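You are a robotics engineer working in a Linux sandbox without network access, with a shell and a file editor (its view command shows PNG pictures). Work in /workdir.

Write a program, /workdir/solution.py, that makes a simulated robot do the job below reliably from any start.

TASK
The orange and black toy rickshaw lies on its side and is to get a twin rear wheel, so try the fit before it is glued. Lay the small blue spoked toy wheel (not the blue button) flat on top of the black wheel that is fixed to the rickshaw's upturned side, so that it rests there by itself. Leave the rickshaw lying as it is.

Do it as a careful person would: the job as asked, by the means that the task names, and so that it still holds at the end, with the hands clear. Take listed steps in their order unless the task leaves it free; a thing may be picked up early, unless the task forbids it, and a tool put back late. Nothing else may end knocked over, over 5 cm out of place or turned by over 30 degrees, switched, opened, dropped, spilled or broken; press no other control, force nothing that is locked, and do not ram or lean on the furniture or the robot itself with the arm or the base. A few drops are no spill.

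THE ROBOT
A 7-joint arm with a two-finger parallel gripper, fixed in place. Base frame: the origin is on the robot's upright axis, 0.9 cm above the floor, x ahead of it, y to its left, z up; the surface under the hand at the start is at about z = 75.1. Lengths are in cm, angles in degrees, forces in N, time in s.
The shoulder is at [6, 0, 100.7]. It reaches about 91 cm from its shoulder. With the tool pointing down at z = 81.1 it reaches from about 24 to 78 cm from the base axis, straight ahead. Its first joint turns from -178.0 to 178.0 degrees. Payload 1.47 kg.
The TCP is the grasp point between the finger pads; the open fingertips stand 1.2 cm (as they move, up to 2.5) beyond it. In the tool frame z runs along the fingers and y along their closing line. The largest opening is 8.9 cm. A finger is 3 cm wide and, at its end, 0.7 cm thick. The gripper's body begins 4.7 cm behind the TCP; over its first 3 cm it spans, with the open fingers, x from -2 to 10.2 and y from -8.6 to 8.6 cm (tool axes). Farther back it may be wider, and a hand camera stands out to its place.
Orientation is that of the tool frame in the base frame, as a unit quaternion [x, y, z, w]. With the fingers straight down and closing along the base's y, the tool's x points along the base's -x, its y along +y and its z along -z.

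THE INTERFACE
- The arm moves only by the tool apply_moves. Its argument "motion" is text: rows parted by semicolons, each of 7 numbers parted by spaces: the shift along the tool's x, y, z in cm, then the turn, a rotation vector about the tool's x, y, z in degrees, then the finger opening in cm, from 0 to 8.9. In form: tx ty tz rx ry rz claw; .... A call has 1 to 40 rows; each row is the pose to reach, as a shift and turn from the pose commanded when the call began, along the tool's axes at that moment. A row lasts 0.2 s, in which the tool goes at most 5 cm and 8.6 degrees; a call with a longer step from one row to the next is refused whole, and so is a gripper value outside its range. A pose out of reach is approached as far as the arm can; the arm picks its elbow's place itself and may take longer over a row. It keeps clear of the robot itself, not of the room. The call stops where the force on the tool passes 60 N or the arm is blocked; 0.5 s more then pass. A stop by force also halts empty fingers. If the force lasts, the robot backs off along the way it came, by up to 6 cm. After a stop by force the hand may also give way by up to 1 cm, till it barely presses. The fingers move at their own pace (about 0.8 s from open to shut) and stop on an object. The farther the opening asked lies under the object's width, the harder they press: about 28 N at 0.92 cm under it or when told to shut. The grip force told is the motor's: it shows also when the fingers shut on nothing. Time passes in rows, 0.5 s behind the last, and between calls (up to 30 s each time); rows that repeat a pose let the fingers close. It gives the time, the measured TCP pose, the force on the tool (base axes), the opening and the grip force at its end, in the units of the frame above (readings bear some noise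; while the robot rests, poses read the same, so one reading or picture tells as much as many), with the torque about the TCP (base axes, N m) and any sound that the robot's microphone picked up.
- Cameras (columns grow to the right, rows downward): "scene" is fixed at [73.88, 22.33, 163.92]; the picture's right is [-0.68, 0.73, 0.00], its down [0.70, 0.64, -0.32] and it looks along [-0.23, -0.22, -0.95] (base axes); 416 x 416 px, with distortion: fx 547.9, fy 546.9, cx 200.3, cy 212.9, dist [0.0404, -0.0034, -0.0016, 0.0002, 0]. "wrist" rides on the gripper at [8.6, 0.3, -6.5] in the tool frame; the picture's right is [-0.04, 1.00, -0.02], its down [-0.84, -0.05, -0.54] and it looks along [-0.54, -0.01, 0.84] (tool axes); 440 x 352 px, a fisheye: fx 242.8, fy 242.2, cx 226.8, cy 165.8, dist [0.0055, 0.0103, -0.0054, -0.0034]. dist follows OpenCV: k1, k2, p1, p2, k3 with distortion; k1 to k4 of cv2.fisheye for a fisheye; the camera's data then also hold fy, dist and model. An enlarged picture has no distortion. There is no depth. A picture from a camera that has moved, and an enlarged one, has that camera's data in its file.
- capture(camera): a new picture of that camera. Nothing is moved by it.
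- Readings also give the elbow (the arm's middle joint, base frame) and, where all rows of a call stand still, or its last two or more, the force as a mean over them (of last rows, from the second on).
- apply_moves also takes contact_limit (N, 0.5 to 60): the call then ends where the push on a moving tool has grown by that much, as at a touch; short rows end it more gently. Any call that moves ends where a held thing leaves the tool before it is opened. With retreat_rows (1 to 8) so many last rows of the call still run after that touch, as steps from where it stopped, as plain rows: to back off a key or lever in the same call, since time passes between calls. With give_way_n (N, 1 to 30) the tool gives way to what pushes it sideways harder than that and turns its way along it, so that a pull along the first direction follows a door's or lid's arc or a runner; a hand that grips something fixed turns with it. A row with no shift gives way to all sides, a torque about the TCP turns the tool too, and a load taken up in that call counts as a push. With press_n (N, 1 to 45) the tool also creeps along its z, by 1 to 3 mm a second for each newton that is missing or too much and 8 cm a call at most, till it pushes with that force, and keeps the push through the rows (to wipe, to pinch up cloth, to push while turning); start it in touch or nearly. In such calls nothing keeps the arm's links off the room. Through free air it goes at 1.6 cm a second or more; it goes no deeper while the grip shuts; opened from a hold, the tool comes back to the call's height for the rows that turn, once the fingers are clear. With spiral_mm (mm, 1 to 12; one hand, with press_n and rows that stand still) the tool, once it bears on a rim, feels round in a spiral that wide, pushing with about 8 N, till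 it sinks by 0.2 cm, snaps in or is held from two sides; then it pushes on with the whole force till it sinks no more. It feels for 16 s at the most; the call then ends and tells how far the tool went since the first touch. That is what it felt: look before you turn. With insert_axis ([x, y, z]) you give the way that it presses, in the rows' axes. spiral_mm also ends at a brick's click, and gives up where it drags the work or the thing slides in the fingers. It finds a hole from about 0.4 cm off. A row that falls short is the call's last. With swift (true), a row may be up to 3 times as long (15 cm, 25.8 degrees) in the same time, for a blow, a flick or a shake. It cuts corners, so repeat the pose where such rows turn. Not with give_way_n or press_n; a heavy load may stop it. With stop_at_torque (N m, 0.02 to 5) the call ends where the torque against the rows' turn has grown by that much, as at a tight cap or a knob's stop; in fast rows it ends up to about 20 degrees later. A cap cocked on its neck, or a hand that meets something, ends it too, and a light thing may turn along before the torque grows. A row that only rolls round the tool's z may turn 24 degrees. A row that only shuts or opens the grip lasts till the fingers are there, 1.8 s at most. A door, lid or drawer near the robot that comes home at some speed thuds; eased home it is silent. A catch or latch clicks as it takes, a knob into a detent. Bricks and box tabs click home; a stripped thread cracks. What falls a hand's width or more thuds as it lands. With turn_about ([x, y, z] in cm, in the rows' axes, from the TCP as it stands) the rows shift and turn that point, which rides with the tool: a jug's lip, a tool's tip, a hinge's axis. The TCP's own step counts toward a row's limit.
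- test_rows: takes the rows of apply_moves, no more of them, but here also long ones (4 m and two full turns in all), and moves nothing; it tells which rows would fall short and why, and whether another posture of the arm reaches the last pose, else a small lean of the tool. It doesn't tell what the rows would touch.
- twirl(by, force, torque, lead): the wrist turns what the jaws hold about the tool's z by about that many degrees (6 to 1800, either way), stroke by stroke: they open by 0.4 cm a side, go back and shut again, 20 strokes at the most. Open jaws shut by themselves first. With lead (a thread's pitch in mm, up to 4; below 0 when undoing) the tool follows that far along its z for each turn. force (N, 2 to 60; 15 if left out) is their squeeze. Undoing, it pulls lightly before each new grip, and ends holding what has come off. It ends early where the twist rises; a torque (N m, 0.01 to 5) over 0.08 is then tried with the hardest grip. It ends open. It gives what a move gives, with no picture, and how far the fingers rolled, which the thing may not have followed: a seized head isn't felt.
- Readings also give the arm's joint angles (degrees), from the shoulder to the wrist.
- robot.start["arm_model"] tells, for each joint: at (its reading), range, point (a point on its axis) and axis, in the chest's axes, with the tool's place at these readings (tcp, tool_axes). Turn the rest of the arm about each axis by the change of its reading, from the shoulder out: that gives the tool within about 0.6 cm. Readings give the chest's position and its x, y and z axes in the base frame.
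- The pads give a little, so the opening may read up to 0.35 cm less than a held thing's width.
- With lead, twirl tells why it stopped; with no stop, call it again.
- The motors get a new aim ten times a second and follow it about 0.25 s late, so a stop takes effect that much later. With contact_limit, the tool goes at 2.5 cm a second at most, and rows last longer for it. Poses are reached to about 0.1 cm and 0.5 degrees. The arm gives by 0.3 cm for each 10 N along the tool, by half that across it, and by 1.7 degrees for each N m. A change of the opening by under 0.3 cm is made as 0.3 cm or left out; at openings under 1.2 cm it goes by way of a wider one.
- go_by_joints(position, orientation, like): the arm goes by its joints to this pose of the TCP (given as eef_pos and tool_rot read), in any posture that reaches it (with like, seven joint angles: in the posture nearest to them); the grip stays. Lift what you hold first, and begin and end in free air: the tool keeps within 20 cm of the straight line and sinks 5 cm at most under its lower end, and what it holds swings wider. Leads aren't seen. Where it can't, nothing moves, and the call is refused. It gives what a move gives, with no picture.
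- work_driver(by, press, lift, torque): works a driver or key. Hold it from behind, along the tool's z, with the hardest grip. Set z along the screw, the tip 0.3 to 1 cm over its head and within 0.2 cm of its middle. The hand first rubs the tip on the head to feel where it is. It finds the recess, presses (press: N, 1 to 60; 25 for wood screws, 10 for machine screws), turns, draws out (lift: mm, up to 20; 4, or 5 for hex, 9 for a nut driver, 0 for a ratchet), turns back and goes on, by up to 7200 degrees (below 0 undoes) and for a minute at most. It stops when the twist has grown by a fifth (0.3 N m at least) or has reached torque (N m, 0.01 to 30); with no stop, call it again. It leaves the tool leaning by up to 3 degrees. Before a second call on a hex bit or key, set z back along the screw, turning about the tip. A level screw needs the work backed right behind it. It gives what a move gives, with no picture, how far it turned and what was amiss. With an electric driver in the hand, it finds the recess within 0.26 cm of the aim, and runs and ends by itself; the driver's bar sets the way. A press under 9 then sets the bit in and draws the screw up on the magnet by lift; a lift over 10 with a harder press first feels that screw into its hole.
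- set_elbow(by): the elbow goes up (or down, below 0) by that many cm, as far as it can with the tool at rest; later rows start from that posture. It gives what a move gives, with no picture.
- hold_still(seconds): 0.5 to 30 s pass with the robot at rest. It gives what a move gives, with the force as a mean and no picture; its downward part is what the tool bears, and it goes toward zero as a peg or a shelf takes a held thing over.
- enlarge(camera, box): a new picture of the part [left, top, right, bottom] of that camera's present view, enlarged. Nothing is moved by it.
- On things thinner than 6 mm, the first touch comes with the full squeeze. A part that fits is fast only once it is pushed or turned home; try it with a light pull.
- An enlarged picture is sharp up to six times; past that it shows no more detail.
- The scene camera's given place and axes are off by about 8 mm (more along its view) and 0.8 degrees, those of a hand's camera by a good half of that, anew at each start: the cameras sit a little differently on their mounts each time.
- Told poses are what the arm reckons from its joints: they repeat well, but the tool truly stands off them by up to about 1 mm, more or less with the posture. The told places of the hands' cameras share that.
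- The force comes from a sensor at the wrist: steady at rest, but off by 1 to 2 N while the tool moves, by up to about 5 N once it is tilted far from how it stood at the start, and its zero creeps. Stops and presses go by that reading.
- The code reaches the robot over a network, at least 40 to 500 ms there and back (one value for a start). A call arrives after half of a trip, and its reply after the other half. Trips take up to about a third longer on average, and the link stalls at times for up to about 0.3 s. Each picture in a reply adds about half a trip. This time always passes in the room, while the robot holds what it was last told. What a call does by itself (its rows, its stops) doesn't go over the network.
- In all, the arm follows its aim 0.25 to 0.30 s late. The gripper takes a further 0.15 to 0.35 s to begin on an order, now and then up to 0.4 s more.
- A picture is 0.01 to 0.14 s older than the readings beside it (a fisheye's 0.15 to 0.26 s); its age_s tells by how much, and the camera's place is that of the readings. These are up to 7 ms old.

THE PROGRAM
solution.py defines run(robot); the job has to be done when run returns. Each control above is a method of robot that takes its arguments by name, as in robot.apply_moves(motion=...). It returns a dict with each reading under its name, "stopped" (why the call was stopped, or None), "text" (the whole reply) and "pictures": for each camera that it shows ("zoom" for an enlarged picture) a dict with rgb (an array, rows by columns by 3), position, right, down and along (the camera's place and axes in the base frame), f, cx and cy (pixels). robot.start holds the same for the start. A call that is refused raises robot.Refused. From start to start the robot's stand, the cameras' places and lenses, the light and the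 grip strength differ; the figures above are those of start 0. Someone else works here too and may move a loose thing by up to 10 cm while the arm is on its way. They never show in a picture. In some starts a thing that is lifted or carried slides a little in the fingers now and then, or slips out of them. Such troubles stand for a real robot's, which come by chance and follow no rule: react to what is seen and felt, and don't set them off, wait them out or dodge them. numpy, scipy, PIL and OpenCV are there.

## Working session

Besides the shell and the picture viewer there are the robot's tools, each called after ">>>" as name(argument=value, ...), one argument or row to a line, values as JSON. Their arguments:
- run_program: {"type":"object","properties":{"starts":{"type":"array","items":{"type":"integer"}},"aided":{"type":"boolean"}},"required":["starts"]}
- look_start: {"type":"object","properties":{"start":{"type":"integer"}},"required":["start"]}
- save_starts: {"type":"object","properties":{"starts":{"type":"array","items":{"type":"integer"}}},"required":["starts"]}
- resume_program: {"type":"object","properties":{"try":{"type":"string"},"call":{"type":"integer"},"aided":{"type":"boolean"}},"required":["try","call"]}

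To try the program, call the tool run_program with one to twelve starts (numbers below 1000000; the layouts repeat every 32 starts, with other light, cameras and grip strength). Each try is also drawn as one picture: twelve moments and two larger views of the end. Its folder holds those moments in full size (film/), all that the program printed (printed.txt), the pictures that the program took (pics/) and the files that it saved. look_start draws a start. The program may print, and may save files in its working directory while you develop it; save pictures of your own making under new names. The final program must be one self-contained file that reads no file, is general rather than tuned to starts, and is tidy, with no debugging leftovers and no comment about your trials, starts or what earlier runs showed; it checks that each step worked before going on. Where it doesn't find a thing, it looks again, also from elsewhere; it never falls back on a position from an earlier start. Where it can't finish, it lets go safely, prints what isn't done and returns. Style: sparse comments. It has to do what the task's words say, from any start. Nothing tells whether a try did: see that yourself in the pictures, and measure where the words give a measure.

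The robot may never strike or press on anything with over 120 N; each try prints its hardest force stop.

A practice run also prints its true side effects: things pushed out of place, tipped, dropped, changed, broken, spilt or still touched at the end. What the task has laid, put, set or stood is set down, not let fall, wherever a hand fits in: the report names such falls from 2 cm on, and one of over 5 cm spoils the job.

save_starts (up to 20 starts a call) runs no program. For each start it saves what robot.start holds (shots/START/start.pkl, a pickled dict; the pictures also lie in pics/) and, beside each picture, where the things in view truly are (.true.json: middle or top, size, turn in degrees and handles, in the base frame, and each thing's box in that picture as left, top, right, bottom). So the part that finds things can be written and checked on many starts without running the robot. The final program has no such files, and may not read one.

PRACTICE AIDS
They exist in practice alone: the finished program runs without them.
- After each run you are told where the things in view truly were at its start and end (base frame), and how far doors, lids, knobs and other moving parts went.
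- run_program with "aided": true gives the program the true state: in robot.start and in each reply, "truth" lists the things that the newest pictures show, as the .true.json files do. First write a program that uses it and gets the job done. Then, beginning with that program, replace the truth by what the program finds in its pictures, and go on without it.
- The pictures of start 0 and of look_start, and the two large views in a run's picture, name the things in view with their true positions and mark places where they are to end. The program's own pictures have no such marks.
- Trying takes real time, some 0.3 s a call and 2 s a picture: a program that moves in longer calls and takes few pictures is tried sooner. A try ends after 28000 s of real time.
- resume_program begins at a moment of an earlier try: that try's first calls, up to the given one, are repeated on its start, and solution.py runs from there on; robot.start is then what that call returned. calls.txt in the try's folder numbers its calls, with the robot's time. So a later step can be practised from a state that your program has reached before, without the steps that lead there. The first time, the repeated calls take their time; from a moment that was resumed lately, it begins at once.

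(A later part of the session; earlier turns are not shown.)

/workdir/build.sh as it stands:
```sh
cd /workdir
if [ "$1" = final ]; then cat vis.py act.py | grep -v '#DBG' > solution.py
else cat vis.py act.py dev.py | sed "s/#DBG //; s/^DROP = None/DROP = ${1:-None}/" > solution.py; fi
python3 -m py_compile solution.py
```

>>> run_program(
  starts=[40,7,9,10,12,13],
  aided=true,
)

```text
start 40: the program ran to its end; ended at 113 s after 87 calls; force stops 0; side effects: none; picture: runs/021_start40/film.png
truly, at the start (base frame, cm): toy wheel middle [48.2, 7.7, 75.6], turned -95.0 degrees; toy wheel middle [78.1, 2.8, 80.1], turned -85.0 degrees; sponge middle [53.9, 40.0, 77.0]; toy wheel middle [69.6, -5.0, 75.7], turned -95.0 degrees; toy wheel middle [70.9, -3.5, 75.7], turned -70.0 degrees; toy wheel middle [71.9, -5.3, 75.7], turned -45.0 degrees; newspaper middle [77.0, 3.6, 75.4], its own corners [[67.0, 21.9, 77.7], [60.8, -11.5, 76.0], [87.9, -15.8, 75.4], [93.3, 18.6, 75.8]], 100% lying open; glue gun trigger middle [59.7, -23.6, 77.4], slid to -0.0 (shut 0.0, open 1.4); red paint jar middle [68.8, -15.6, 77.3], turned -123.0 degrees
truly, at the end (base frame, cm): toy wheel middle [78.1, 2.7, 80.7], turned -90.0 degrees; toy wheel middle [78.1, 2.8, 80.1], turned -85.0 degrees; toy wheel middle [71.0, -3.5, 75.7], turned -70.0 degrees; toy wheel middle [72.0, -5.3, 75.7], turned -45.0 degrees; toy wheel middle [69.7, -5.0, 75.7], turned -95.0 degrees; toy rickshaw middle [81.6, 4.9, 77.9], turned -7.0 degrees; newspaper middle [77.1, 3.6, 75.4], its own corners [[67.0, 21.9, 77.7], [60.8, -11.5, 76.0], [87.9, -15.8, 75.4], [93.3, 18.7, 75.8]], 100% lying open; orange paint jar middle [72.2, -15.4, 77.3], turned -130.0 degrees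; red paint jar middle [68.8, -15.6, 77.3], turned -123.0 degrees; yellow paint jar cap middle [76.3, -15.3, 76.0], turned -95.0 degrees; green paint jar middle [74.2, -17.9, 77.3], turned -157.0 degrees; blue paint jar middle [71.1, -18.4, 77.3], turned -165.0 degrees; orange paint jar cap middle [78.6, -17.2, 76.0], turned -95.0 degrees; yellow paint jar middle [67.8, -18.7, 77.3], turned -155.0 degrees; blue paint jar cap middle [81.6, -18.6, 76.0], turned -95.0 degrees; green paint jar cap middle [78.8, -20.2, 76.0], turned -95.0 degrees
truly, parts that move: glue gun trigger slides from 0 (shut) to 14 (open) mm: -0 at the start, -0 to -0 on the way, -0 at the end; glue gun stand turns from 0 (shut) to 80 (open) degrees: 0 at the start, 0 to 0 on the way, 0 at the end
Inject drop at 31.6
Trying again: the wheel has left the fingers.
  result [ 0.06 -0.13 -0.09] alike 1.00
Done: the blue wheel rests on the rickshaw's black wheel.

start 7: the program ran to its end; ended at 174 s after 106 calls; force stops 0; side effects: none; picture: runs/021_start7/film.png
truly, at the start (base frame, cm): toy wheel middle [15.6, -43.0, 75.6], turned -174.0 degrees; toy wheel middle [16.5, -73.3, 80.1], turned -164.0 degrees; sponge middle [54.2, -38.1, 76.9]; wooden plaque middle [54.8, -50.7, 75.9], turned 179.0 degrees; mixing cup middle [45.0, -65.4, 77.0], turned -117.0 degrees; toy wheel middle [8.9, -67.5, 75.6], turned -149.0 degrees; toy wheel middle [7.2, -66.5, 75.6], turned -174.0 degrees; newspaper middle [17.0, -72.1, 75.4], its own corners [[33.1, -58.8, 77.6], [-0.9, -59.0, 75.9], [0.0, -86.5, 75.3], [34.9, -85.3, 75.7]], 100% lying open; toy rickshaw middle [19.2, -76.3, 77.8], turned -86.0 degrees
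truly, at the end (base frame, cm): toy wheel middle [16.5, -73.5, 80.6], turned 177.0 degrees; toy wheel middle [16.4, -73.3, 80.1], turned -164.0 degrees; toy wheel middle [9.0, -67.5, 75.6], turned -149.0 degrees; toy wheel middle [7.4, -68.8, 75.6], turned -124.0 degrees; toy wheel middle [7.2, -66.5, 75.6], turned -174.0 degrees; toy rickshaw middle [19.1, -76.3, 77.8], turned -86.0 degrees; newspaper middle [17.0, -72.2, 75.4], its own corners [[33.1, -58.8, 77.6], [-0.9, -59.1, 75.9], [0.1, -86.5, 75.3], [34.9, -85.3, 75.7]], 100% lying open; orange paint jar middle [-2.5, -71.0, 77.2], turned 151.0 degrees; red paint jar middle [-3.4, -67.7, 77.2], turned 158.0 degrees; yellow paint jar cap middle [-1.7, -74.9, 76.0], turned -174.0 degrees; green paint jar middle [-4.6, -73.4, 77.2], turned 124.0 degrees; blue paint jar middle [-5.7, -70.5, 77.2], turned 116.0 degrees; yellow paint jar middle [-6.6, -67.3, 77.2], turned 126.0 degrees; orange paint jar cap middle [-3.1, -77.6, 75.9], turned -174.0 degrees; blue paint jar cap middle [-3.9, -80.8, 75.9], turned -174.0 degrees; green paint jar cap middle [-6.0, -78.4, 75.9], turned -174.0 degrees
truly, parts that move: glue gun trigger slides from 0 (shut) to 14 (open) mm: -0 at the start, -0 to -0 on the way, -0 at the end; glue gun stand turns from 0 (shut) to 80 (open) degrees: 0 at the start, 0 to 0 on the way, 0 at the end
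Trying again: the wheel has left the fingers.
Inject drop at 32.7
Trying again: the wheel has left the fingers.
  result [ 0.05 -0.17  0.13] alike 0.99
Done: the blue wheel rests on the rickshaw's black wheel.

start 9: the program ran to its end; ended at 233 s after 153 calls; force stops 0; side effects: none; picture: runs/021_start9/film.png
truly, at the start (base frame, cm): toy wheel middle [6.5, -43.1, 76.0], turned -175.0 degrees; toy wheel middle [6.6, -73.4, 80.5], turned -165.0 degrees; toy wheel middle [-0.8, -67.4, 76.0], turned -150.0 degrees; toy wheel middle [-2.5, -66.4, 76.0], turned -175.0 degrees; toy wheel middle [-2.4, -68.7, 76.0], turned -125.0 degrees; newspaper middle [7.2, -72.2, 75.8], its own corners [[23.6, -59.3, 78.0], [-10.4, -58.7, 76.4], [-10.1, -86.2, 75.8], [24.8, -85.8, 76.2]], 100% lying open; toy rickshaw middle [9.3, -76.5, 78.3], turned -88.0 degrees; red paint jar middle [-13.1, -67.4, 77.6], turned 157.0 degrees; orange paint jar middle [-12.3, -70.7, 77.6], turned 150.0 degrees; yellow paint jar middle [-16.3, -66.8, 77.6], turned 125.0 degrees; blue paint jar middle [-15.5, -70.0, 77.6], turned 115.0 degrees; yellow paint jar cap middle [-11.5, -74.5, 76.4], turned -175.0 degrees; green paint jar middle [-14.5, -73.0, 77.6], turned 123.0 degrees; glue gun trigger middle [-22.5, -59.7, 77.8], slid to -0.0 (shut 0.0, open 1.4); sponge middle [43.2, -40.5, 77.4]; wooden plaque middle [43.1, -59.5, 76.3], turned 159.0 degrees
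truly, at the end (base frame, cm): 
truly, parts that move: glue gun trigger slides from 0 (shut) to 14 (open) mm: -0 at the start, -0 to -0 on the way, -0 at the end; glue gun stand turns from 0 (shut) to 80 (open) degrees: 0 at the start, 0 to 0 on the way, 0 at the end
Inject drop at 34.9
Trying again: the wheel has left the fingers.
Trying again: the wheel has left the fingers.
  result [ 0.06 -0.08 -0.13] alike 1.00
Done: the blue wheel rests on the rickshaw's black wheel.

start 10: the program ran to its end; ended at 124 s after 81 calls; force stops 0; side effects: none; picture: runs/021_start10/film.png
truly, at the start (base frame, cm): toy wheel middle [47.8, 10.5, 75.8], turned -86.0 degrees; toy wheel middle [78.1, 10.1, 80.3], turned -76.0 degrees; sponge middle [47.4, 47.1, 77.2]; wooden plaque middle [61.3, 44.3, 76.1], turned -114.0 degrees
truly, at the end (base frame, cm): toy wheel middle [78.1, 10.2, 80.8], turned -85.0 degrees; toy wheel middle [78.0, 10.2, 80.3], turned -77.0 degrees; toy wheel middle [72.0, 2.9, 75.8], turned -61.0 degrees; toy rickshaw middle [81.2, 12.7, 78.0], turned 1.0 degrees; toy wheel middle [73.2, 1.2, 75.8], turned -36.0 degrees; toy wheel middle [70.9, 1.2, 75.8], turned -86.0 degrees; newspaper middle [76.9, 10.7, 75.6], its own corners [[64.3, 27.4, 77.8], [63.1, -6.6, 76.2], [90.5, -6.8, 75.5], [90.8, 28.1, 75.9]], 100% lying open; orange paint jar middle [75.0, -8.8, 77.4], turned -121.0 degrees; red paint jar middle [71.7, -9.5, 77.4], turned -114.0 degrees; yellow paint jar cap middle [78.9, -8.0, 76.2], turned -86.0 degrees; green paint jar middle [77.3, -11.0, 77.4], turned -148.0 degrees; blue paint jar middle [74.3, -11.9, 77.4], turned -156.0 degrees; orange paint jar cap middle [81.6, -9.5, 76.2], turned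 -86.0 degrees; yellow paint jar middle [71.1, -12.6, 77.4], turned -146.0 degrees; blue paint jar cap middle [84.8, -10.5, 76.2], turned -86.0 degrees; green paint jar cap middle [82.2, -12.5, 76.2], turned -86.0 degrees
truly, parts that move: glue gun trigger slides from 0 (shut) to 14 (open) mm: -0 at the start, -0 to -0 on the way, -0 at the end; glue gun stand turns from 0 (shut) to 80 (open) degrees: 0 at the start, 0 to 0 on the way, 0 at the end
Inject drop at 30.7
Trying again: the wheel has left the fingers.
  result [ 0.03  0.04 -0.07] alike 1.00
Done: the blue wheel rests on the rickshaw's black wheel.

start 12: the program ran to its end; ended at 139 s after 83 calls; force stops 0; side effects: none; picture: runs/021_start12/film.png
truly, at the start (base frame, cm): toy wheel middle [44.8, 9.9, 76.0], turned -89.0 degrees; toy wheel middle [75.0, 7.9, 80.5], turned -79.0 degrees; glue gun middle [60.8, -18.5, 77.9], turned 8.0 degrees; rear axle middle [55.2, -39.7, 76.9], turned to 0.0 degrees (shut 0.0, open 360.0); glue gun trigger middle [59.3, -20.2, 77.8], slid to -0.0 (shut 0.0, open 1.4); toy truck middle [56.0, -43.1, 78.2], turned -77.0 degrees; glue gun cord middle [54.6, -46.3, 76.4]; front axle middle [56.7, -46.3, 76.9], turned to 0.0 degrees (shut 0.0, open 360.0); glue gun stand middle [67.1, -20.3, 78.7], turned to 0.0 degrees (shut 0.0, open 80.0); clay saucer middle [69.3, -22.4, 76.4], turned -89.0 degrees; yellow paint jar middle [66.8, -14.5, 77.6], turned -149.0 degrees; red paint jar middle [67.6, -11.3, 77.6], turned -117.0 degrees; blue paint jar middle [70.1, -13.9, 77.6], turned -159.0 degrees; ceramic tile middle [69.9, -42.3, 76.1], turned -94.0 degrees; clay pot middle [58.6, -57.0, 79.2], turned -89.0 degrees; orange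 paint jar middle [70.9, -10.8, 77.6], turned -124.0 degrees
truly, at the end (base frame, cm): toy wheel middle [75.1, 7.9, 81.0], turned -102.0 degrees; toy wheel middle [75.0, 7.9, 80.5], turned -79.0 degrees; toy wheel middle [68.5, 1.0, 76.0], turned -64.0 degrees; toy wheel middle [69.7, -0.7, 76.0], turned -40.0 degrees; toy wheel middle [67.4, -0.7, 76.0], turned -89.0 degrees; toy rickshaw middle [78.3, 10.3, 78.2], turned -2.0 degrees; newspaper middle [73.9, 8.6, 75.8], its own corners [[62.2, 25.8, 78.0], [59.2, -8.0, 76.3], [86.6, -9.7, 75.7], [88.7, 25.1, 76.1]], 100% lying open; orange paint jar middle [70.9, -10.8, 77.6], turned -124.0 degrees; red paint jar middle [67.6, -11.3, 77.6], turned -117.0 degrees; yellow paint jar cap middle [74.9, -10.3, 76.4], turned -90.0 degrees; green paint jar middle [73.1, -13.1, 77.6], turned -151.0 degrees; blue paint jar middle [70.1, -13.9, 77.6], turned -159.0 degrees; orange paint jar cap middle [77.4, -12.0, 76.3], turned -89.0 degrees; yellow paint jar middle [66.8, -14.5, 77.6], turned -149.0 degrees; blue paint jar cap middle [80.5, -13.1, 76.3], turned -89.0 degrees; green paint jar cap middle [77.9, -15.0, 76.3], turned -89.0 degrees
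truly, parts that move: rear axle turns from 0 (shut) to 360 (open) degrees: 0 at the start, 0 to 0 on the way, 0 at the end; glue gun trigger slides from 0 (shut) to 14 (open) mm: -0 at the start, -0 to -0 on the way, -0 at the end; front axle turns from 0 (shut) to 360 (open) degrees: 0 at the start, 0 to 0 on the way, 0 at the end; glue gun stand turns from 0 (shut) to 80 (open) degrees: 0 at the start, 0 to 0 on the way, 0 at the end
Inject drop at 31.0
Trying again: the wheel has left the fingers.
  result [ 0.09 -0.06 -0.03] alike 1.00
Done: the blue wheel rests on the rickshaw's black wheel.

start 13: the program ran to its end; ended at 191 s after 142 calls; force stops 0; side effects: none; picture: runs/021_start13/film.png
truly, at the start (base frame, cm): toy wheel middle [46.6, 5.4, 76.5], turned -92.0 degrees; toy wheel middle [76.7, 1.8, 81.0], turned -82.0 degrees; glue gun middle [61.1, -23.8, 78.4], turned 5.0 degrees; glue gun trigger middle [59.5, -25.4, 78.3], slid to -0.0 (shut 0.0, open 1.4); rear axle middle [54.4, -44.6, 77.4], turned to 0.0 degrees (shut 0.0, open 360.0); toy truck middle [55.0, -48.1, 78.7], turned -80.0 degrees; glue gun stand middle [67.4, -25.9, 79.2], turned to 0.0 degrees (shut 0.0, open 80.0); glue gun cord middle [53.4, -50.8, 76.9]; front axle middle [55.6, -51.3, 77.4], turned to 0.0 degrees (shut 0.0, open 360.0); yellow paint jar middle [67.4, -20.1, 78.1], turned -152.0 degrees; clay saucer middle [69.5, -28.1, 76.9], turned -92.0 degrees; red paint jar middle [68.3, -17.0, 78.1], turned -120.0 degrees; blue paint jar middle [70.6, -19.7, 78.1], turned -162.0 degrees; orange paint jar middle [71.7, -16.6, 78.1], turned -127.0 degrees; ceramic tile middle [69.0, -48.0, 76.6], turned -97.0 degrees; green paint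 jar middle [73.7, -19.1, 78.1], turned -154.0 degrees
truly, at the end (base frame, cm): toy wheel middle [76.9, 1.9, 81.5], turned -115.0 degrees; toy wheel middle [76.7, 1.9, 81.0], turned -82.0 degrees; toy wheel middle [69.9, -4.7, 76.5], turned -67.0 degrees; toy wheel middle [70.9, -6.5, 76.5], turned -42.0 degrees; toy rickshaw middle [80.1, 4.1, 78.7], turned -5.0 degrees; toy wheel middle [68.6, -6.3, 76.5], turned -92.0 degrees; newspaper middle [75.7, 2.6, 76.3], its own corners [[64.8, 20.5, 78.5], [60.0, -13.2, 76.8], [87.3, -16.3, 76.2], [91.3, 18.3, 76.6]], 100% lying open; orange paint jar middle [71.7, -16.6, 78.1], turned -127.0 degrees; red paint jar middle [68.3, -17.0, 78.1], turned -120.0 degrees; yellow paint jar cap middle [75.6, -16.3, 76.9], turned -92.0 degrees; green paint jar middle [73.7, -19.1, 78.1], turned -154.0 degrees; blue paint jar middle [70.6, -19.7, 78.1], turned -162.0 degrees; orange paint jar cap middle [78.1, -18.1, 76.9], turned -92.0 degrees; yellow paint jar middle [67.4, -20.1, 78.1], turned -152.0 degrees; blue paint jar cap middle [81.2, -19.4, 76.9], turned -92.0 degrees; green paint jar cap middle [78.4, -21.2, 76.9], turned -92.0 degrees
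truly, parts that move: glue gun trigger slides from 0 (shut) to 14 (open) mm: -0 at the start, -0 to -0 on the way, -0 at the end; rear axle turns from 0 (shut) to 360 (open) degrees: 0 at the start, 0 to 0 on the way, 0 at the end; glue gun stand turns from 0 (shut) to 80 (open) degrees: 0 at the start, 0 to 0 on the way, 0 at the end; front axle turns from 0 (shut) to 360 (open) degrees: 0 at the start, 0 to 0 on the way, 0 at the end
Trying again: the wheel has left the fingers.
Trying again: the wheel has left the fingers.
Inject drop at 32.7
Trying again: the wheel has left the fingers.
Trying again: the fingers did not take the wheel.
  result [ 0.2   0.06 -0.03] alike 1.00
Done: the blue wheel rests on the rickshaw's black wheel.
```

```bash
cd /workdir && python3 - <<'E'
import glob,re,numpy as np
for d in sorted(glob.glob('runs/02[01]_*')):
    L=open(d+'/log.txt').read()
    F=[np.linalg.norm(eval(x)) for x in re.findall(r' F (\[.*?\])',L)]
    print(d,'maxF %.1f'%max(F),'pulls',L.count('  pull'),'topples',L.count('  topple'))
E
sh build.sh final; grep -c "DBG\|_Spy" solution.py; wc -l solution.py; awk 'length>120' solution.py
```

```text
runs/020_start2 maxF 1.1 pulls 0 topples 0
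runs/021_start10 maxF 0.9 pulls 0 topples 0
runs/021_start12 maxF 0.9 pulls 0 topples 0
runs/021_start13 maxF 0.9 pulls 0 topples 0
runs/021_start40 maxF 1.3 pulls 0 topples 0
runs/021_start7 maxF 1.6 pulls 0 topples 0
runs/021_start9 maxF 1.4 pulls 2 topples 0
0
848 solution.py
```

View /workdir/runs/021_start9/film.png

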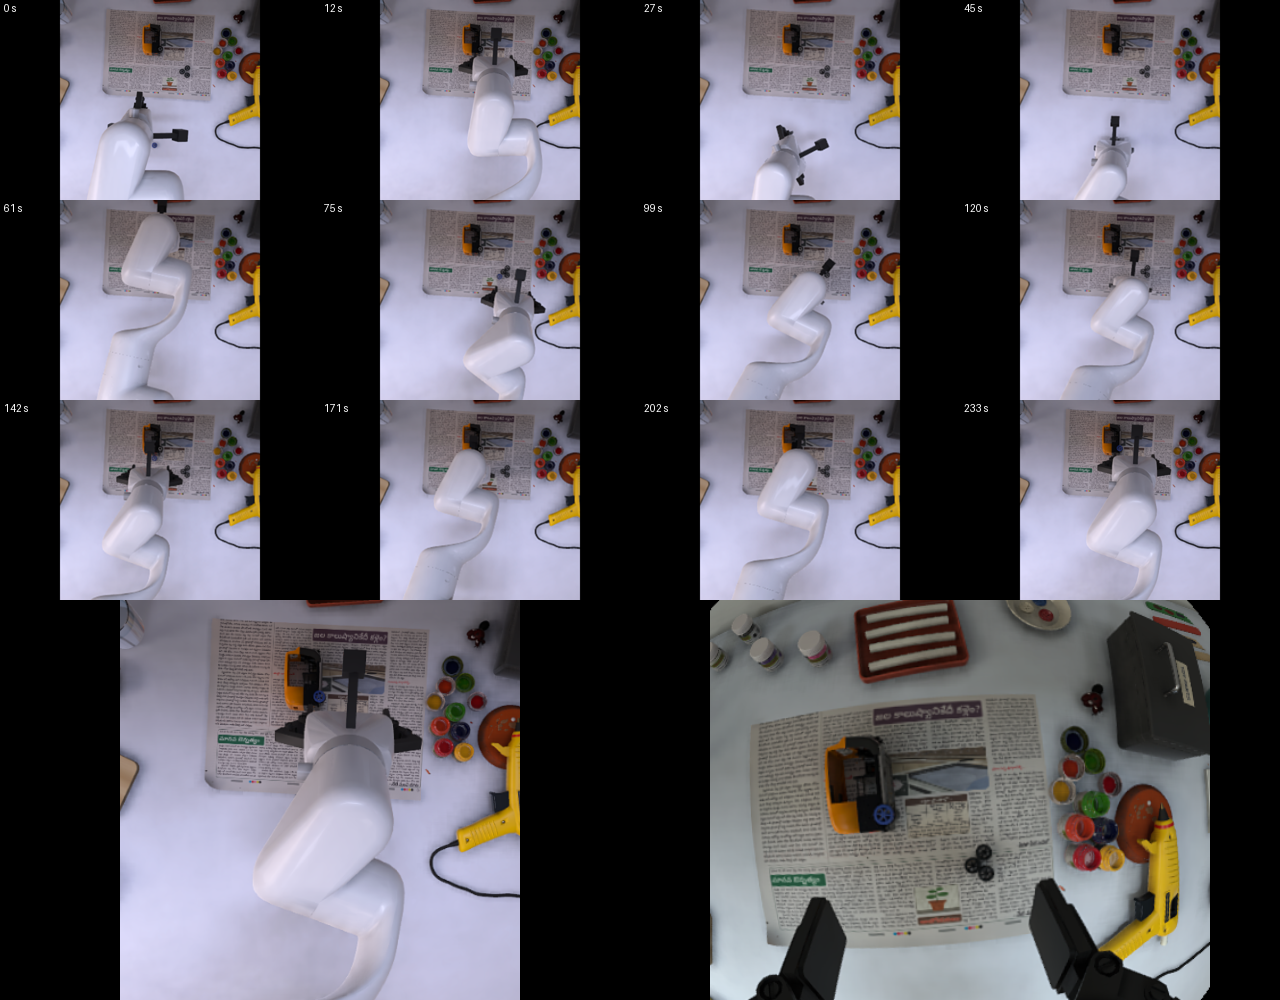

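>>> run_program(
  starts=[110,111,112,113,114,115,116,117,118,119,120,121],
)

```text
start 110: the program ran to its end; ended at 78 s after 58 calls; force stops 0; side effects: none; picture: runs/022_start110/film.png
truly, at the start (base frame, cm): toy wheel middle [46.9, 8.7, 76.1], turned -91.0 degrees; toy wheel middle [77.1, 5.8, 80.6], turned -81.0 degrees; sponge middle [51.5, 41.1, 77.5]; toy wheel middle [69.2, -2.5, 76.2], turned -91.0 degrees; toy wheel middle [70.4, -0.9, 76.2], turned -66.0 degrees; toy wheel middle [71.5, -2.6, 76.2], turned -41.0 degrees; newspaper middle [76.0, 6.5, 75.9], its own corners [[64.7, 24.1, 78.2], [60.8, -9.6, 76.5], [88.1, -12.1, 75.9], [91.2, 22.6, 76.3]], 100% lying open; toy rickshaw middle [80.4, 8.2, 78.4], turned -3.0 degrees; red paint jar middle [69.1, -13.2, 77.8], turned -119.0 degrees; yellow paint jar middle [68.3, -16.3, 77.8], turned -151.0 degrees; glue gun trigger middle [60.6, -21.8, 77.9], slid to -0.0 (shut 0.0, open 1.4); orange paint jar middle [72.5, -12.7, 77.8], turned -126.0 degrees
truly, at the end (base frame, cm): toy wheel middle [77.2, 5.9, 81.2], turned -97.0 degrees; toy wheel middle [77.1, 5.8, 80.6], turned -80.0 degrees; toy wheel middle [70.4, -0.9, 76.2], turned -66.0 degrees; toy wheel middle [71.5, -2.6, 76.2], turned -41.0 degrees; toy rickshaw middle [80.4, 8.1, 78.4], turned -3.0 degrees; toy wheel middle [69.2, -2.5, 76.2], turned -91.0 degrees; newspaper middle [76.0, 6.5, 75.9], its own corners [[64.8, 24.1, 78.2], [60.8, -9.6, 76.5], [88.1, -12.1, 75.9], [91.3, 22.6, 76.3]], 100% lying open; orange paint jar middle [72.5, -12.7, 77.8], turned -126.0 degrees; red paint jar middle [69.1, -13.2, 77.8], turned -119.0 degrees; yellow paint jar cap middle [76.4, -12.3,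 76.5], turned -91.0 degrees; green paint jar middle [74.6, -15.1, 77.8], turned -153.0 degrees; blue paint jar middle [71.5, -15.8, 77.8], turned -161.0 degrees; orange paint jar cap middle [78.9, -14.1, 76.5], turned -91.0 degrees; yellow paint jar middle [68.3, -16.3, 77.8], turned -151.0 degrees; blue paint jar cap middle [82.0, -15.3, 76.5], turned -91.0 degrees; green paint jar cap middle [79.3, -17.1, 76.5], turned -91.0 degrees
truly, parts that move: glue gun trigger slides from 0 (shut) to 14 (open) mm: -0 at the start, -0 to -0 on the way, -0 at the end; glue gun stand turns from 0 (shut) to 80 (open) degrees: 0 at the start, 0 to 0 on the way, 0 at the end
Done: the blue wheel rests on the rickshaw's black wheel.

start 111: the program ran to its end; ended at 76 s after 56 calls; force stops 0; side effects: none; picture: runs/022_start111/film.png
truly, at the start (base frame, cm): toy wheel middle [46.9, 6.1, 75.6], turned -86.0 degrees; toy wheel middle [77.1, 5.9, 80.1], turned -76.0 degrees; glue gun trigger middle [63.1, -23.1, 77.3], slid to -0.0 (shut 0.0, open 1.4); glue gun middle [64.5, -21.3, 77.5], turned 11.0 degrees; glue gun stand middle [70.9, -22.8, 78.3], turned to 0.0 degrees (shut 0.0, open 80.0); yellow paint jar middle [70.3, -16.9, 77.2], turned -146.0 degrees; rear axle middle [60.1, -42.8, 76.5], turned to 0.0 degrees (shut 0.0, open 360.0); red paint jar middle [70.8, -13.8, 77.2], turned -114.0 degrees; toy truck middle [61.1, -46.2, 77.8], turned -74.0 degrees; clay saucer middle [73.2, -24.7, 76.0], turned -86.0 degrees; blue paint jar middle [73.5, -16.2, 77.2], turned -156.0 degrees; orange paint jar middle [74.1, -13.0, 77.2], turned -121.0 degrees; glue gun cord middle [59.8, -49.3, 75.9]; toy wheel middle [70.0, -3.1,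 75.6], turned -86.0 degrees; green paint jar middle [76.5, -15.2, 77.2], turned -148.0 degrees; front axle middle [62.0, -49.3, 76.5], turned to 0.0 degrees (shut 0.0, open 360.0)
truly, at the end (base frame, cm): toy wheel middle [77.0, 5.9, 80.6], turned -93.0 degrees; toy wheel middle [77.1, 5.8, 80.1], turned -76.0 degrees; toy wheel middle [71.0, -1.4, 75.6], turned -61.0 degrees; toy wheel middle [72.3, -3.1, 75.6], turned -36.0 degrees; toy wheel middle [70.0, -3.1, 75.6], turned -86.0 degrees; toy rickshaw middle [80.2, 8.4, 77.8], turned 2.0 degrees; newspaper middle [76.0, 6.5, 75.4], its own corners [[63.2, 23.0, 77.6], [62.2, -10.9, 75.9], [89.7, -11.0, 75.3], [89.8, 23.9, 75.7]], 100% lying open; orange paint jar middle [74.1, -13.0, 77.2], turned -121.0 degrees; red paint jar middle [70.8, -13.8, 77.2], turned -114.0 degrees; yellow paint jar cap middle [78.0, -12.3, 75.9], turned -86.0 degrees; green paint jar middle [76.5, -15.2, 77.2], turned -148.0 degrees; blue paint jar middle [73.5, -16.2, 77.2], turned -156.0 degrees; yellow paint jar middle [70.3, -16.9, 77.2], turned -146.0 degrees; orange paint jar cap middle [80.7, -13.8, 75.9], turned -86.0 degrees; blue paint jar cap middle [83.9, -14.7, 75.9], turned -86.0 degrees; green paint jar cap middle [81.4, -16.8, 75.9], turned -86.0 degrees
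truly, parts that move: glue gun trigger slides from 0 (shut) to 14 (open) mm: -0 at the start, -0 to -0 on the way, -0 at the end; glue gun stand turns from 0 (shut) to 80 (open) degrees: 0 at the start, 0 to 0 on the way, 0 at the end; rear axle turns from 0 (shut) to 360 (open) degrees: 0 at the start, 0 to 0 on the way, 0 at the end; front axle turns from 0 (shut) to 360 (open) degrees: 0 at the start, 0 to 0 on the way, 0 at the end
Done: the blue wheel rests on the rickshaw's black wheel.

start 112: the program ran to its end; ended at 76 s after 58 calls; force stops 0; side effects: none; picture: runs/022_start112/film.png
truly, at the start (base frame, cm): toy wheel middle [44.4, 8.3, 76.9], turned -89.0 degrees; toy wheel middle [74.6, 6.6, 81.4], turned -79.0 degrees; sponge middle [45.4, 41.8, 78.2]; sanding block middle [43.0, 61.0, 78.1], turned -116.0 degrees; wooden plaque middle [63.2, 45.3, 77.2], turned -103.0 degrees
truly, at the end (base frame, cm): toy wheel middle [74.6, 6.5, 81.9], turned -97.0 degrees; toy wheel middle [74.5, 6.8, 81.4], turned -80.0 degrees; toy wheel middle [68.2, -0.4, 76.9], turned -64.0 degrees; toy wheel middle [69.4, -2.1, 76.9], turned -39.0 degrees; toy wheel middle [67.1, -2.0, 76.9], turned -89.0 degrees; toy rickshaw middle [77.8, 9.2, 79.1], turned -3.0 degrees; newspaper middle [73.5, 7.2, 76.7], its own corners [[61.6, 24.4, 78.9], [58.9, -9.5, 77.2], [86.3, -10.9, 76.6], [88.1, 23.9, 77.0]], 100% lying open; orange paint jar middle [70.7, -12.2, 78.5], turned -124.0 degrees; red paint jar middle [67.4, -12.7, 78.5], turned -117.0 degrees; yellow paint jar cap middle [74.7, -11.6, 77.3], turned -89.0 degrees; green paint jar middle [72.9, -14.5, 78.5], turned -151.0 degrees; blue paint jar middle [69.9, -15.3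, 78.5], turned -159.0 degrees; yellow paint jar middle [66.7, -15.9, 78.5], turned -149.0 degrees; orange paint jar cap middle [77.2, -13.2, 77.2], turned -89.0 degrees; blue paint jar cap middle [80.4, -14.3, 77.2], turned -89.0 degrees; green paint jar cap middle [77.8, -16.3, 77.2], turned -89.0 degrees
truly, parts that move: glue gun trigger slides from 0 (shut) to 14 (open) mm: -0 at the start, -0 to -0 on the way, -0 at the end; glue gun stand turns from 0 (shut) to 80 (open) degrees: 0 at the start, 0 to 0 on the way, 0 at the end; steel box lid turns from 0 (shut) to 105 (open) degrees: -0 at the start, -0 to -0 on the way, -0 at the end
Done: the blue wheel rests on the rickshaw's black wheel.

start 113: the program ran to its end; ended at 83 s after 61 calls; force stops 0; side effects: none; picture: runs/022_start113/film.png
truly, at the start (base frame, cm): toy wheel middle [50.3, 8.1, 75.3], turned -97.0 degrees; toy wheel middle [80.0, 2.3, 79.8], turned -87.0 degrees; glue gun trigger middle [60.8, -23.5, 77.1], slid to -0.0 (shut 0.0, open 1.4); glue gun middle [62.5, -22.1, 77.2], turned 1.0 degrees; glue gun stand middle [68.6, -24.7, 78.0], turned to 0.0 degrees (shut 0.0, open 80.0); yellow paint jar middle [69.0, -18.9, 76.9], turned -157.0 degrees; red paint jar middle [70.2, -15.8, 76.9], turned -125.0 degrees; rear axle middle [54.2, -42.3, 76.2], turned to 0.0 degrees (shut 0.0, open 360.0); clay saucer middle [70.5, -27.0, 75.7], turned -97.0 degrees; blue paint jar middle [72.3, -18.7, 76.9], turned -167.0 degrees; orange paint jar middle [73.5, -15.7, 76.9], turned -132.0 degrees; toy truck middle [54.6, -45.9, 77.5], turned -85.0 degrees; green paint jar middle [75.4, -18.3, 76.9], turned -159.0 degrees; toy wheel middle [71.3, -5.2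, 75.3], turned -97.0 degrees; glue gun cord middle [52.7, -48.7, 75.7]; red paint jar cap middle [76.8, -22.3, 75.7], turned -97.0 degrees
truly, at the end (base frame, cm): toy wheel middle [80.1, 2.2, 80.3], turned -105.0 degrees; toy wheel middle [80.0, 2.3, 79.8], turned -87.0 degrees; toy wheel middle [72.7, -3.8, 75.3], turned -72.0 degrees; toy wheel middle [73.6, -5.6, 75.3], turned -47.0 degrees; toy wheel middle [71.3, -5.2, 75.3], turned -97.0 degrees; toy rickshaw middle [83.6, 4.2, 77.5], turned -10.0 degrees; newspaper middle [79.0, 3.1, 75.1], its own corners [[69.6, 21.7, 77.3], [62.2, -11.5, 75.7], [89.2, -16.7, 75.0], [95.8, 17.6, 75.5]], 100% lying open; orange paint jar middle [73.5, -15.7, 76.9], turned -132.0 degrees; red paint jar middle [70.2, -15.8, 76.9], turned -125.0 degrees; yellow paint jar cap middle [77.5, -15.7, 75.7], turned -97.0 degrees; green paint jar middle [75.4, -18.3, 76.9], turned -159.0 degrees; blue paint jar middle [72.3, -18.7, 76.9], turned -167.0 degrees; orange paint jar cap middle [79.8, -17.7, 75.7], turned -97.0 degrees; yellow paint jar middle [69.0, -18.9, 76.9], turned -157.0 degrees; blue paint jar cap middle [82.8, -19.2, 75.7], turned -97.0 degrees; green paint jar cap middle [80.0, -20.8, 75.7], turned -97.0 degrees
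truly, parts that move: glue gun trigger slides from 0 (shut) to 14 (open) mm: -0 at the start, -0 to -0 on the way, -0 at the end; glue gun stand turns from 0 (shut) to 80 (open) degrees: 0 at the start, 0 to 0 on the way, 0 at the end; rear axle turns from 0 (shut) to 360 (open) degrees: 0 at the start, 0 to 0 on the way, 0 at the end
Done: the blue wheel rests on the rickshaw's black wheel.

start 114: the program ran to its end; ended at 78 s after 59 calls; force stops 0; side effects: none; picture: runs/022_start114/film.png
truly, at the start (base frame, cm): toy wheel middle [46.0, 0.7, 75.9], turned -94.0 degrees; toy wheel middle [75.9, -3.8, 80.4], turned -84.0 degrees; sponge middle [48.8, 37.9, 77.3]; wooden plaque middle [65.2, 36.0, 76.2], turned -81.0 degrees; toy wheel middle [68.9, -10.2, 75.9], turned -69.0 degrees; toy wheel middle [67.6, -11.7, 75.9], turned -94.0 degrees; mixing cup middle [76.2, 27.9, 77.3], turned -87.0 degrees; newspaper middle [74.9, -3.0, 75.7], its own corners [[64.6, 15.1, 77.9], [58.8, -18.4, 76.3], [86.0, -22.3, 75.7], [90.9, 12.3, 76.1]], 100% lying open; toy wheel middle [69.9, -12.0, 75.9], turned -44.0 degrees; toy rickshaw middle [79.4, -1.6, 78.2], turned -6.0 degrees
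truly, at the end (base frame, cm): toy wheel middle [75.9, -3.7, 80.9], turned -99.0 degrees; toy wheel middle [76.0, -3.8, 80.4], turned -84.0 degrees; toy wheel middle [68.9, -10.2, 75.9], turned -69.0 degrees; toy wheel middle [69.9, -12.0, 75.9], turned -44.0 degrees; toy wheel middle [67.6, -11.7, 75.9], turned -94.0 degrees; toy rickshaw middle [79.4, -1.7, 78.2], turned -6.0 degrees; newspaper middle [74.9, -3.0, 75.7], its own corners [[64.6, 15.1, 77.9], [58.8, -18.3, 76.3], [86.0, -22.3, 75.7], [91.0, 12.2, 76.1]], 100% lying open; orange paint jar middle [70.3, -22.1, 77.5], turned -129.0 degrees; red paint jar middle [67.0, -22.3, 77.5], turned -122.0 degrees; yellow paint jar cap middle [74.3, -21.9, 76.3], turned -94.0 degrees; green paint jar middle [72.3, -24.6, 77.5], turned -156.0 degrees; blue paint jar middle [69.2, -25.1, 77.5], turned -164.0 degrees; yellow paint jar middle [66.0, -25.4, 77.5], turned -154.0 degrees; orange paint jar cap middle [76.7, -23.8, 76.3], turned -94.0 degrees; blue paint jar cap middle [79.7, -25.1, 76.3], turned -94.0 degrees; green paint jar cap middle [77.0, -26.8, 76.3], turned -94.0 degrees
truly, parts that move: glue gun trigger slides from 0 (shut) to 14 (open) mm: -0 at the start, -0 to -0 on the way, -0 at the end; glue gun stand turns from 0 (shut) to 80 (open) degrees: 0 at the start, 0 to 0 on the way, 0 at the end
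Done: the blue wheel rests on the rickshaw's black wheel.

start 115: the program ran to its end; ended at 78 s after 60 calls; force stops 0; side effects: none; picture: runs/022_start115/film.png
truly, at the start (base frame, cm): toy wheel middle [48.3, 3.3, 76.2], turned -97.0 degrees; toy wheel middle [77.9, -2.6, 80.7], turned -87.0 degrees; sponge middle [52.1, 40.7, 77.5]; wooden plaque middle [68.5, 36.9, 76.5], turned -89.0 degrees
truly, at the end (base frame, cm): toy wheel middle [77.9, -2.5, 81.2], turned -102.0 degrees; toy wheel middle [77.9, -2.6, 80.7], turned -86.0 degrees; toy wheel middle [70.6, -8.6, 76.2], turned -72.0 degrees; toy wheel middle [71.5, -10.4, 76.2], turned -47.0 degrees; toy rickshaw middle [81.5, -0.6, 78.4], turned -9.0 degrees; toy wheel middle [69.3, -10.1, 76.2], turned -97.0 degrees; newspaper middle [76.9, -1.8, 76.0], its own corners [[67.5, 16.9, 78.2], [60.1, -16.3, 76.5], [87.1, -21.5, 75.9], [93.7, 12.7, 76.3]], 100% lying open; orange paint jar middle [71.5, -20.6, 77.8], turned -132.0 degrees; red paint jar middle [68.1, -20.7, 77.8], turned -125.0 degrees; yellow paint jar cap middle [75.4, -20.6, 76.5], turned -97.0 degrees; green paint jar middle [73.3, -23.2, 77.8], turned -159.0 degrees; blue paint jar middle [70.2, -23.5, 77.8], turned -167.0 degrees; orange paint jar cap middle [77.8, -22.6, 76.5], turned -97.0 degrees; yellow paint jar middle [66.9, -23.7, 77.8], turned -157.0 degrees; blue paint jar cap middle [80.7, -24.1, 76.5], turned -97.0 degrees; green paint jar cap middle [77.9, -25.6, 76.5], turned -97.0 degrees
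truly, parts that move: glue gun trigger slides from 0 (shut) to 14 (open) mm: -0 at the start, -0 to -0 on the way, -0 at the end; glue gun stand turns from 0 (shut) to 80 (open) degrees: 0 at the start, 0 to 0 on the way, 0 at the end
Done: the blue wheel rests on the rickshaw's black wheel.

start 116: the program ran to its end; ended at 78 s after 60 calls; force stops 0; side effects: none; picture: runs/022_start116/film.png
truly, at the start (base frame, cm): toy wheel middle [46.5, 2.0, 76.6], turned -93.0 degrees; toy wheel middle [76.5, -2.1, 81.1], turned -83.0 degrees; toy wheel middle [68.2, -10.1, 76.6], turned -93.0 degrees; toy wheel middle [69.5, -8.6, 76.7], turned -68.0 degrees; sponge middle [52.7, 37.8, 78.0]; toy wheel middle [70.5, -10.4, 76.7], turned -44.0 degrees; newspaper middle [75.4, -1.4, 76.4], its own corners [[64.9, 16.7, 78.7], [59.5, -16.9, 77.0], [86.7, -20.5, 76.4], [91.3, 14.0, 76.8]], 100% lying open; toy rickshaw middle [79.9, 0.0, 78.9], turned -6.0 degrees; red paint jar middle [67.7, -20.8, 78.3], turned -121.0 degrees; mixing cup middle [75.3, 27.7, 78.0], turned -142.0 degrees; wooden plaque middle [65.7, 38.4, 77.0], turned -89.0 degrees; yellow paint jar middle [66.7, -23.9, 78.3], turned -153.0 degrees; orange paint jar middle [71.0, -20.5, 78.3], turned -128.0 degrees; glue gun trigger middle [58.7, -29.0, 78.4], slid to -0.0 (shut 0.0, open 1.4)
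truly, at the end (base frame, cm): toy wheel middle [76.4, -2.0, 81.6], turned -100.0 degrees; toy wheel middle [76.5, -2.1, 81.1], turned -84.0 degrees; toy wheel middle [69.5, -8.6, 76.7], turned -68.0 degrees; toy wheel middle [70.5, -10.4, 76.7], turned -44.0 degrees; toy wheel middle [68.2, -10.1, 76.7], turned -93.0 degrees; toy rickshaw middle [79.9, 0.0, 78.9], turned -6.0 degrees; newspaper middle [75.4, -1.4, 76.4], its own corners [[65.0, 16.7, 78.7], [59.5, -16.9, 77.0], [86.7, -20.5, 76.4], [91.4, 14.0, 76.8]], 100% lying open; orange paint jar middle [71.0, -20.5, 78.3], turned -128.0 degrees; red paint jar middle [67.7, -20.8, 78.3], turned -121.0 degrees; yellow paint jar cap middle [75.0, -20.2, 77.0], turned -94.0 degrees; green paint jar middle [73.1, -23.0, 78.3], turned -155.0 degrees; blue paint jar middle [70.0, -23.5, 78.3], turned -163.0 degrees; yellow paint jar middle [66.7, -23.9, 78.3], turned -153.0 degrees; orange paint jar cap middle [77.4, -22.1, 77.0], turned -93.0 degrees; blue paint jar cap middle [80.5, -23.4, 77.0], turned -93.0 degrees; green paint jar cap middle [77.7, -25.2, 77.0], turned -93.0 degrees
truly, parts that move: glue gun trigger slides from 0 (shut) to 14 (open) mm: -0 at the start, -0 to -0 on the way, -0 at the end; glue gun stand turns from 0 (shut) to 80 (open) degrees: 0 at the start, 0 to 0 on the way, 0 at the end
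Done: the blue wheel rests on the rickshaw's black wheel.

start 117: the program ran to its end; ended at 95 s after 59 calls; force stops 0; side effects: none; picture: runs/022_start117/film.png
truly, at the start (base frame, cm): toy wheel middle [48.0, 8.3, 75.9], turned -89.0 degrees; toy wheel middle [78.3, 6.7, 80.5], turned -79.0 degrees; glue gun trigger middle [62.9, -21.6, 77.7], slid to -0.0 (shut 0.0, open 1.4); glue gun middle [64.4, -19.9, 77.9], turned 9.0 degrees; glue gun stand middle [70.8, -21.6, 78.7], turned to 0.0 degrees (shut 0.0, open 80.0); yellow paint jar middle [70.4, -15.8, 77.6], turned -149.0 degrees; red paint jar middle [71.1, -12.6, 77.6], turned -117.0 degrees; blue paint jar middle [73.6, -15.2, 77.6], turned -159.0 degrees; clay saucer middle [73.0, -23.6, 76.3], turned -89.0 degrees; orange paint jar middle [74.4, -12.1, 77.6], turned -124.0 degrees; rear axle middle [59.1, -41.1, 76.9], turned to 0.0 degrees (shut 0.0, open 360.0); green paint jar middle [76.7, -14.4, 77.6], turned -151.0 degrees; toy wheel middle [70.7, -2.0, 76.0], turned -89.0 degrees; toy truck middle [59.9, -44.6, 78.2], turned -77.0 degrees; toy wheel middle [73.0, -2.0, 76.0], turned -39.0 degrees; toy wheel middle [71.9, -0.3, 76.0], turned -64.0 degrees
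truly, at the end (base frame, cm): toy wheel middle [78.2, 6.9, 81.0], turned -96.0 degrees; toy wheel middle [78.2, 6.8, 80.5], turned -78.0 degrees; toy wheel middle [71.9, -0.3, 76.0], turned -64.0 degrees; toy wheel middle [73.0, -2.0, 76.0], turned -39.0 degrees; toy wheel middle [70.7, -2.0, 76.0], turned -88.0 degrees; toy rickshaw middle [81.5, 9.2, 78.2], turned -1.0 degrees; newspaper middle [77.1, 7.3, 75.7], its own corners [[65.2, 24.4, 78.0], [62.6, -9.4, 76.3], [90.0, -10.8, 75.7], [91.7, 24.1, 76.1]], 100% lying open; orange paint jar middle [74.4, -12.1, 77.6], turned -124.0 degrees; red paint jar middle [71.1, -12.6, 77.6], turned -117.0 degrees; yellow paint jar cap middle [78.4, -11.5, 76.3], turned -88.0 degrees; green paint jar middle [76.7, -14.4, 77.6], turned -151.0 degrees; blue paint jar middle [73.6, -15.2, 77.6], turned -159.0 degrees; yellow paint jar middle [70.4, -15.8, 77.6], turned -149.0 degrees; orange paint jar cap middle [81.0, -13.1, 76.3], turned -89.0 degrees; blue paint jar cap middle [84.1, -14.2, 76.3], turned -89.0 degrees; green paint jar cap middle [81.5, -16.1, 76.3], turned -89.0 degrees
truly, parts that move: glue gun trigger slides from 0 (shut) to 14 (open) mm: -0 at the start, -0 to -0 on the way, -0 at the end; glue gun stand turns from 0 (shut) to 80 (open) degrees: 0 at the start, 0 to 0 on the way, 0 at the end; rear axle turns from 0 (shut) to 360 (open) degrees: 0 at the start, 0 to 0 on the way, 0 at the end
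Done: the blue wheel rests on the rickshaw's black wheel.

start 118: the program ran to its end; ended at 95 s after 58 calls; force stops 0; side effects: none; picture: runs/022_start118/film.png
truly, at the start (base frame, cm): toy wheel middle [48.4, 8.7, 75.3], turned -92.0 degrees; toy wheel middle [78.5, 5.6, 79.8], turned -82.0 degrees; toy wheel middle [70.5, -2.7, 75.3], turned -92.0 degrees; toy wheel middle [71.7, -1.1, 75.3], turned -67.0 degrees; glue gun trigger middle [61.7, -21.9, 77.1], slid to -0.0 (shut 0.0, open 1.4); toy wheel middle [72.8, -2.9, 75.3], turned -42.0 degrees; glue gun middle [63.3, -20.3, 77.3], turned 6.0 degrees; red paint jar middle [70.3, -13.4, 76.9], turned -120.0 degrees
truly, at the end (base frame, cm): toy wheel middle [78.3, 5.6, 80.3], turned -98.0 degrees; toy wheel middle [78.5, 5.6, 79.8], turned -82.0 degrees; toy wheel middle [71.7, -1.1, 75.3], turned -67.0 degrees; toy rickshaw middle [81.8, 7.9, 77.6], turned -4.0 degrees; toy wheel middle [72.8, -2.9, 75.3], turned -42.0 degrees; toy wheel middle [70.5, -2.7, 75.3], turned -92.0 degrees; newspaper middle [77.4, 6.3, 75.1], its own corners [[66.3, 24.0, 77.3], [62.0, -9.7, 75.6], [89.3, -12.5, 75.1], [92.8, 22.2, 75.4]], 100% lying open; orange paint jar middle [73.7, -13.0, 76.9], turned -127.0 degrees; red paint jar middle [70.3, -13.4, 76.9], turned -120.0 degrees; yellow paint jar cap middle [77.6, -12.6, 75.7], turned -91.0 degrees; green paint jar middle [75.8, -15.4, 76.9], turned -154.0 degrees; blue paint jar middle [72.7, -16.0, 76.9], turned -162.0 degrees; orange paint jar cap middle [80.1, -14.3, 75.7], turned -92.0 degrees; yellow paint jar middle [69.4, -16.5, 76.9], turned -152.0 degrees; blue paint jar cap middle [83.2, -15.6, 75.7], turned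 -92.0 degrees; green paint jar cap middle [80.5, -17.4, 75.7], turned -92.0 degrees
truly, parts that move: glue gun trigger slides from 0 (shut) to 14 (open) mm: -0 at the start, -0 to -0 on the way, -0 at the end; glue gun stand turns from 0 (shut) to 80 (open) degrees: 0 at the start, 0 to 0 on the way, 0 at the end
Done: the blue wheel rests on the rickshaw's black wheel.

start 119: the program ran to its end; ended at 83 s after 60 calls; force stops 0; side effects: none; picture: runs/022_start119/film.png
truly, at the start (base frame, cm): toy wheel middle [46.6, 8.1, 75.8], turned -85.0 degrees; toy wheel middle [76.9, 8.2, 80.3], turned -76.0 degrees; sponge middle [49.1, 40.5, 77.2]; wooden plaque middle [59.2, 45.5, 76.1], turned -69.0 degrees; sanding block middle [47.8, 59.9, 77.0], turned -100.0 degrees
truly, at the end (base frame, cm): toy wheel middle [76.8, 8.3, 80.8], turned -91.0 degrees; toy wheel middle [76.9, 8.2, 80.3], turned -76.0 degrees; toy wheel middle [70.9, 0.8, 75.8], turned -60.0 degrees; toy wheel middle [72.1, -0.8, 75.8], turned -36.0 degrees; toy wheel middle [69.8, -0.9, 75.8], turned -85.0 degrees; toy rickshaw middle [80.1, 10.8, 78.1], turned 2.0 degrees; newspaper middle [75.8, 8.8, 75.6], its own corners [[62.9, 25.2, 77.8], [62.1, -8.8, 76.2], [89.6, -8.6, 75.6], [89.4, 26.2, 76.0]], 100% lying open; orange paint jar middle [74.1, -10.8, 77.4], turned -120.0 degrees; red paint jar middle [70.8, -11.5, 77.4], turned -113.0 degrees; yellow paint jar cap middle [78.0, -10.0, 76.2], turned -86.0 degrees; green paint jar middle [76.4, -12.9, 77.4], turned -147.0 degrees; blue paint jar middle [73.4, -13.9, 77.4], turned -155.0 degrees; yellow paint jar middle [70.2, -14.7, 77.4], turned -145.0 degrees; orange paint jar cap middle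 [80.6, -11.5, 76.2], turned -85.0 degrees; blue paint jar cap middle [83.8, -12.4, 76.2], turned -85.0 degrees; green paint jar cap middle [81.3, -14.5, 76.2], turned -85.0 degrees
truly, parts that move: glue gun trigger slides from 0 (shut) to 14 (open) mm: -0 at the start, -0 to -0 on the way, -0 at the end; glue gun stand turns from 0 (shut) to 80 (open) degrees: 0 at the start, 0 to 0 on the way, 0 at the end
Done: the blue wheel rests on the rickshaw's black wheel.

start 120: the program ran to its end; ended at 90 s after 59 calls; force stops 0; side effects: none; picture: runs/022_start120/film.png
truly, at the start (base frame, cm): toy wheel middle [45.5, 8.4, 77.2], turned -90.0 degrees; toy wheel middle [75.6, 6.1, 81.7], turned -80.0 degrees; glue gun trigger middle [59.6, -21.8, 79.0], slid to -0.0 (shut 0.0, open 1.4); glue gun middle [61.2, -20.2, 79.2], turned 7.0 degrees; red paint jar middle [68.0, -13.1, 78.8], turned -118.0 degrees; yellow paint jar middle [67.2, -16.2, 78.8], turned -150.0 degrees; toy wheel middle [67.9, -2.4, 77.2], turned -90.0 degrees; glue gun stand middle [67.5, -22.1, 79.9], turned to 0.0 degrees (shut 0.0, open 80.0); toy wheel middle [69.1, -0.8, 77.2], turned -65.0 degrees; blue paint jar middle [70.5, -15.7, 78.8], turned -160.0 degrees; orange paint jar middle [71.4, -12.6, 78.8], turned -125.0 degrees; toy wheel middle [70.2, -2.5, 77.2], turned -40.0 degrees; green paint jar middle [73.5, -14.9, 78.8], turned -152.0 degrees; clay saucer middle [69.7, -24.1, 77.6], turned -90.0 degrees; yellow paint jar cap middle [75.3, -12.1, 77.6], turned -90.0 degrees; red paint jar cap middle [75.3, -18.8, 77.6], turned -90.0 degrees
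truly, at the end (base frame, cm): toy wheel middle [75.5, 6.1, 82.2], turned -96.0 degrees; toy wheel middle [75.6, 6.1, 81.7], turned -79.0 degrees; toy wheel middle [69.1, -0.8, 77.2], turned -65.0 degrees; toy wheel middle [70.2, -2.5, 77.2], turned -40.0 degrees; toy wheel middle [67.9, -2.4, 77.2], turned -90.0 degrees; toy rickshaw middle [78.9, 8.5, 79.5], turned -2.0 degrees; newspaper middle [74.5, 6.7, 77.0], its own corners [[63.0, 24.1, 79.3], [59.6, -9.7, 77.6], [87.0, -11.6, 77.0], [89.5, 23.1, 77.4]], 100% lying open; orange paint jar middle [71.4, -12.6, 78.8], turned -125.0 degrees; red paint jar middle [68.0, -13.1, 78.8], turned -118.0 degrees; yellow paint jar cap middle [75.3, -12.1, 77.6], turned -90.0 degrees; green paint jar middle [73.5, -14.9, 78.8], turned -152.0 degrees; blue paint jar middle [70.5, -15.7, 78.8], turned -160.0 degrees; orange paint jar cap middle [77.9, -13.8, 77.6], turned -90.0 degrees; yellow paint jar middle [67.2, -16.2, 78.8], turned -150.0 degrees; blue paint jar cap middle [81.0, -14.9, 77.6], turned -90.0 degrees; green paint jar cap middle [78.3, -16.8, 77.6], turned -90.0 degrees
truly, parts that move: glue gun trigger slides from 0 (shut) to 14 (open) mm: -0 at the start, -0 to -0 on the way, -0 at the end; glue gun stand turns from 0 (shut) to 80 (open) degrees: 0 at the start, 0 to 0 on the way, 0 at the end
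Done: the blue wheel rests on the rickshaw's black wheel.

start 121: the program ran to its end; ended at 87 s after 59 calls; force stops 0; side effects: none; picture: runs/022_start121/film.png
truly, at the start (base frame, cm): toy wheel middle [49.9, 6.1, 75.6], turned -96.0 degrees; toy wheel middle [79.7, 0.5, 80.1], turned -86.0 degrees; sponge middle [57.1, 37.9, 76.9]
truly, at the end (base frame, cm): toy wheel middle [79.6, 0.4, 80.6], turned -103.0 degrees; toy wheel middle [79.7, 0.5, 80.1], turned -86.0 degrees; toy wheel middle [72.4, -5.6, 75.6], turned -71.0 degrees; toy wheel middle [73.3, -7.5, 75.6], turned -47.0 degrees; toy wheel middle [71.0, -7.1, 75.6], turned -96.0 degrees; toy rickshaw middle [83.3, 2.4, 77.8], turned -9.0 degrees; newspaper middle [78.6, 1.2, 75.4], its own corners [[69.1, 19.8, 77.6], [62.0, -13.4, 75.9], [88.9, -18.4, 75.3], [95.3, 15.8, 75.7]], 100% lying open; orange paint jar middle [73.3, -17.6, 77.2], turned -131.0 degrees; red paint jar middle [69.9, -17.7, 77.2], turned -124.0 degrees; yellow paint jar cap middle [77.3, -17.6, 75.9], turned -97.0 degrees; green paint jar middle [75.2, -20.2, 77.2], turned -158.0 degrees; blue paint jar middle [72.1, -20.6, 77.2], turned -166.0 degrees; orange paint jar cap middle [79.6, -19.5, 75.9], turned -96.0 degrees; yellow paint jar middle [68.8, -20.7, 77.2], turned -156.0 degrees; blue paint jar cap middle [82.6, -21.0, 75.9], turned -96.0 degrees; green paint jar cap middle [79.8, -22.6, 75.9], turned -96.0 degrees
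truly, parts that move: glue gun trigger slides from 0 (shut) to 14 (open) mm: -0 at the start, -0 to -0 on the way, -0 at the end; glue gun stand turns from 0 (shut) to 80 (open) degrees: 0 at the start, 0 to 0 on the way, 0 at the end
Done: the blue wheel rests on the rickshaw's black wheel.
```

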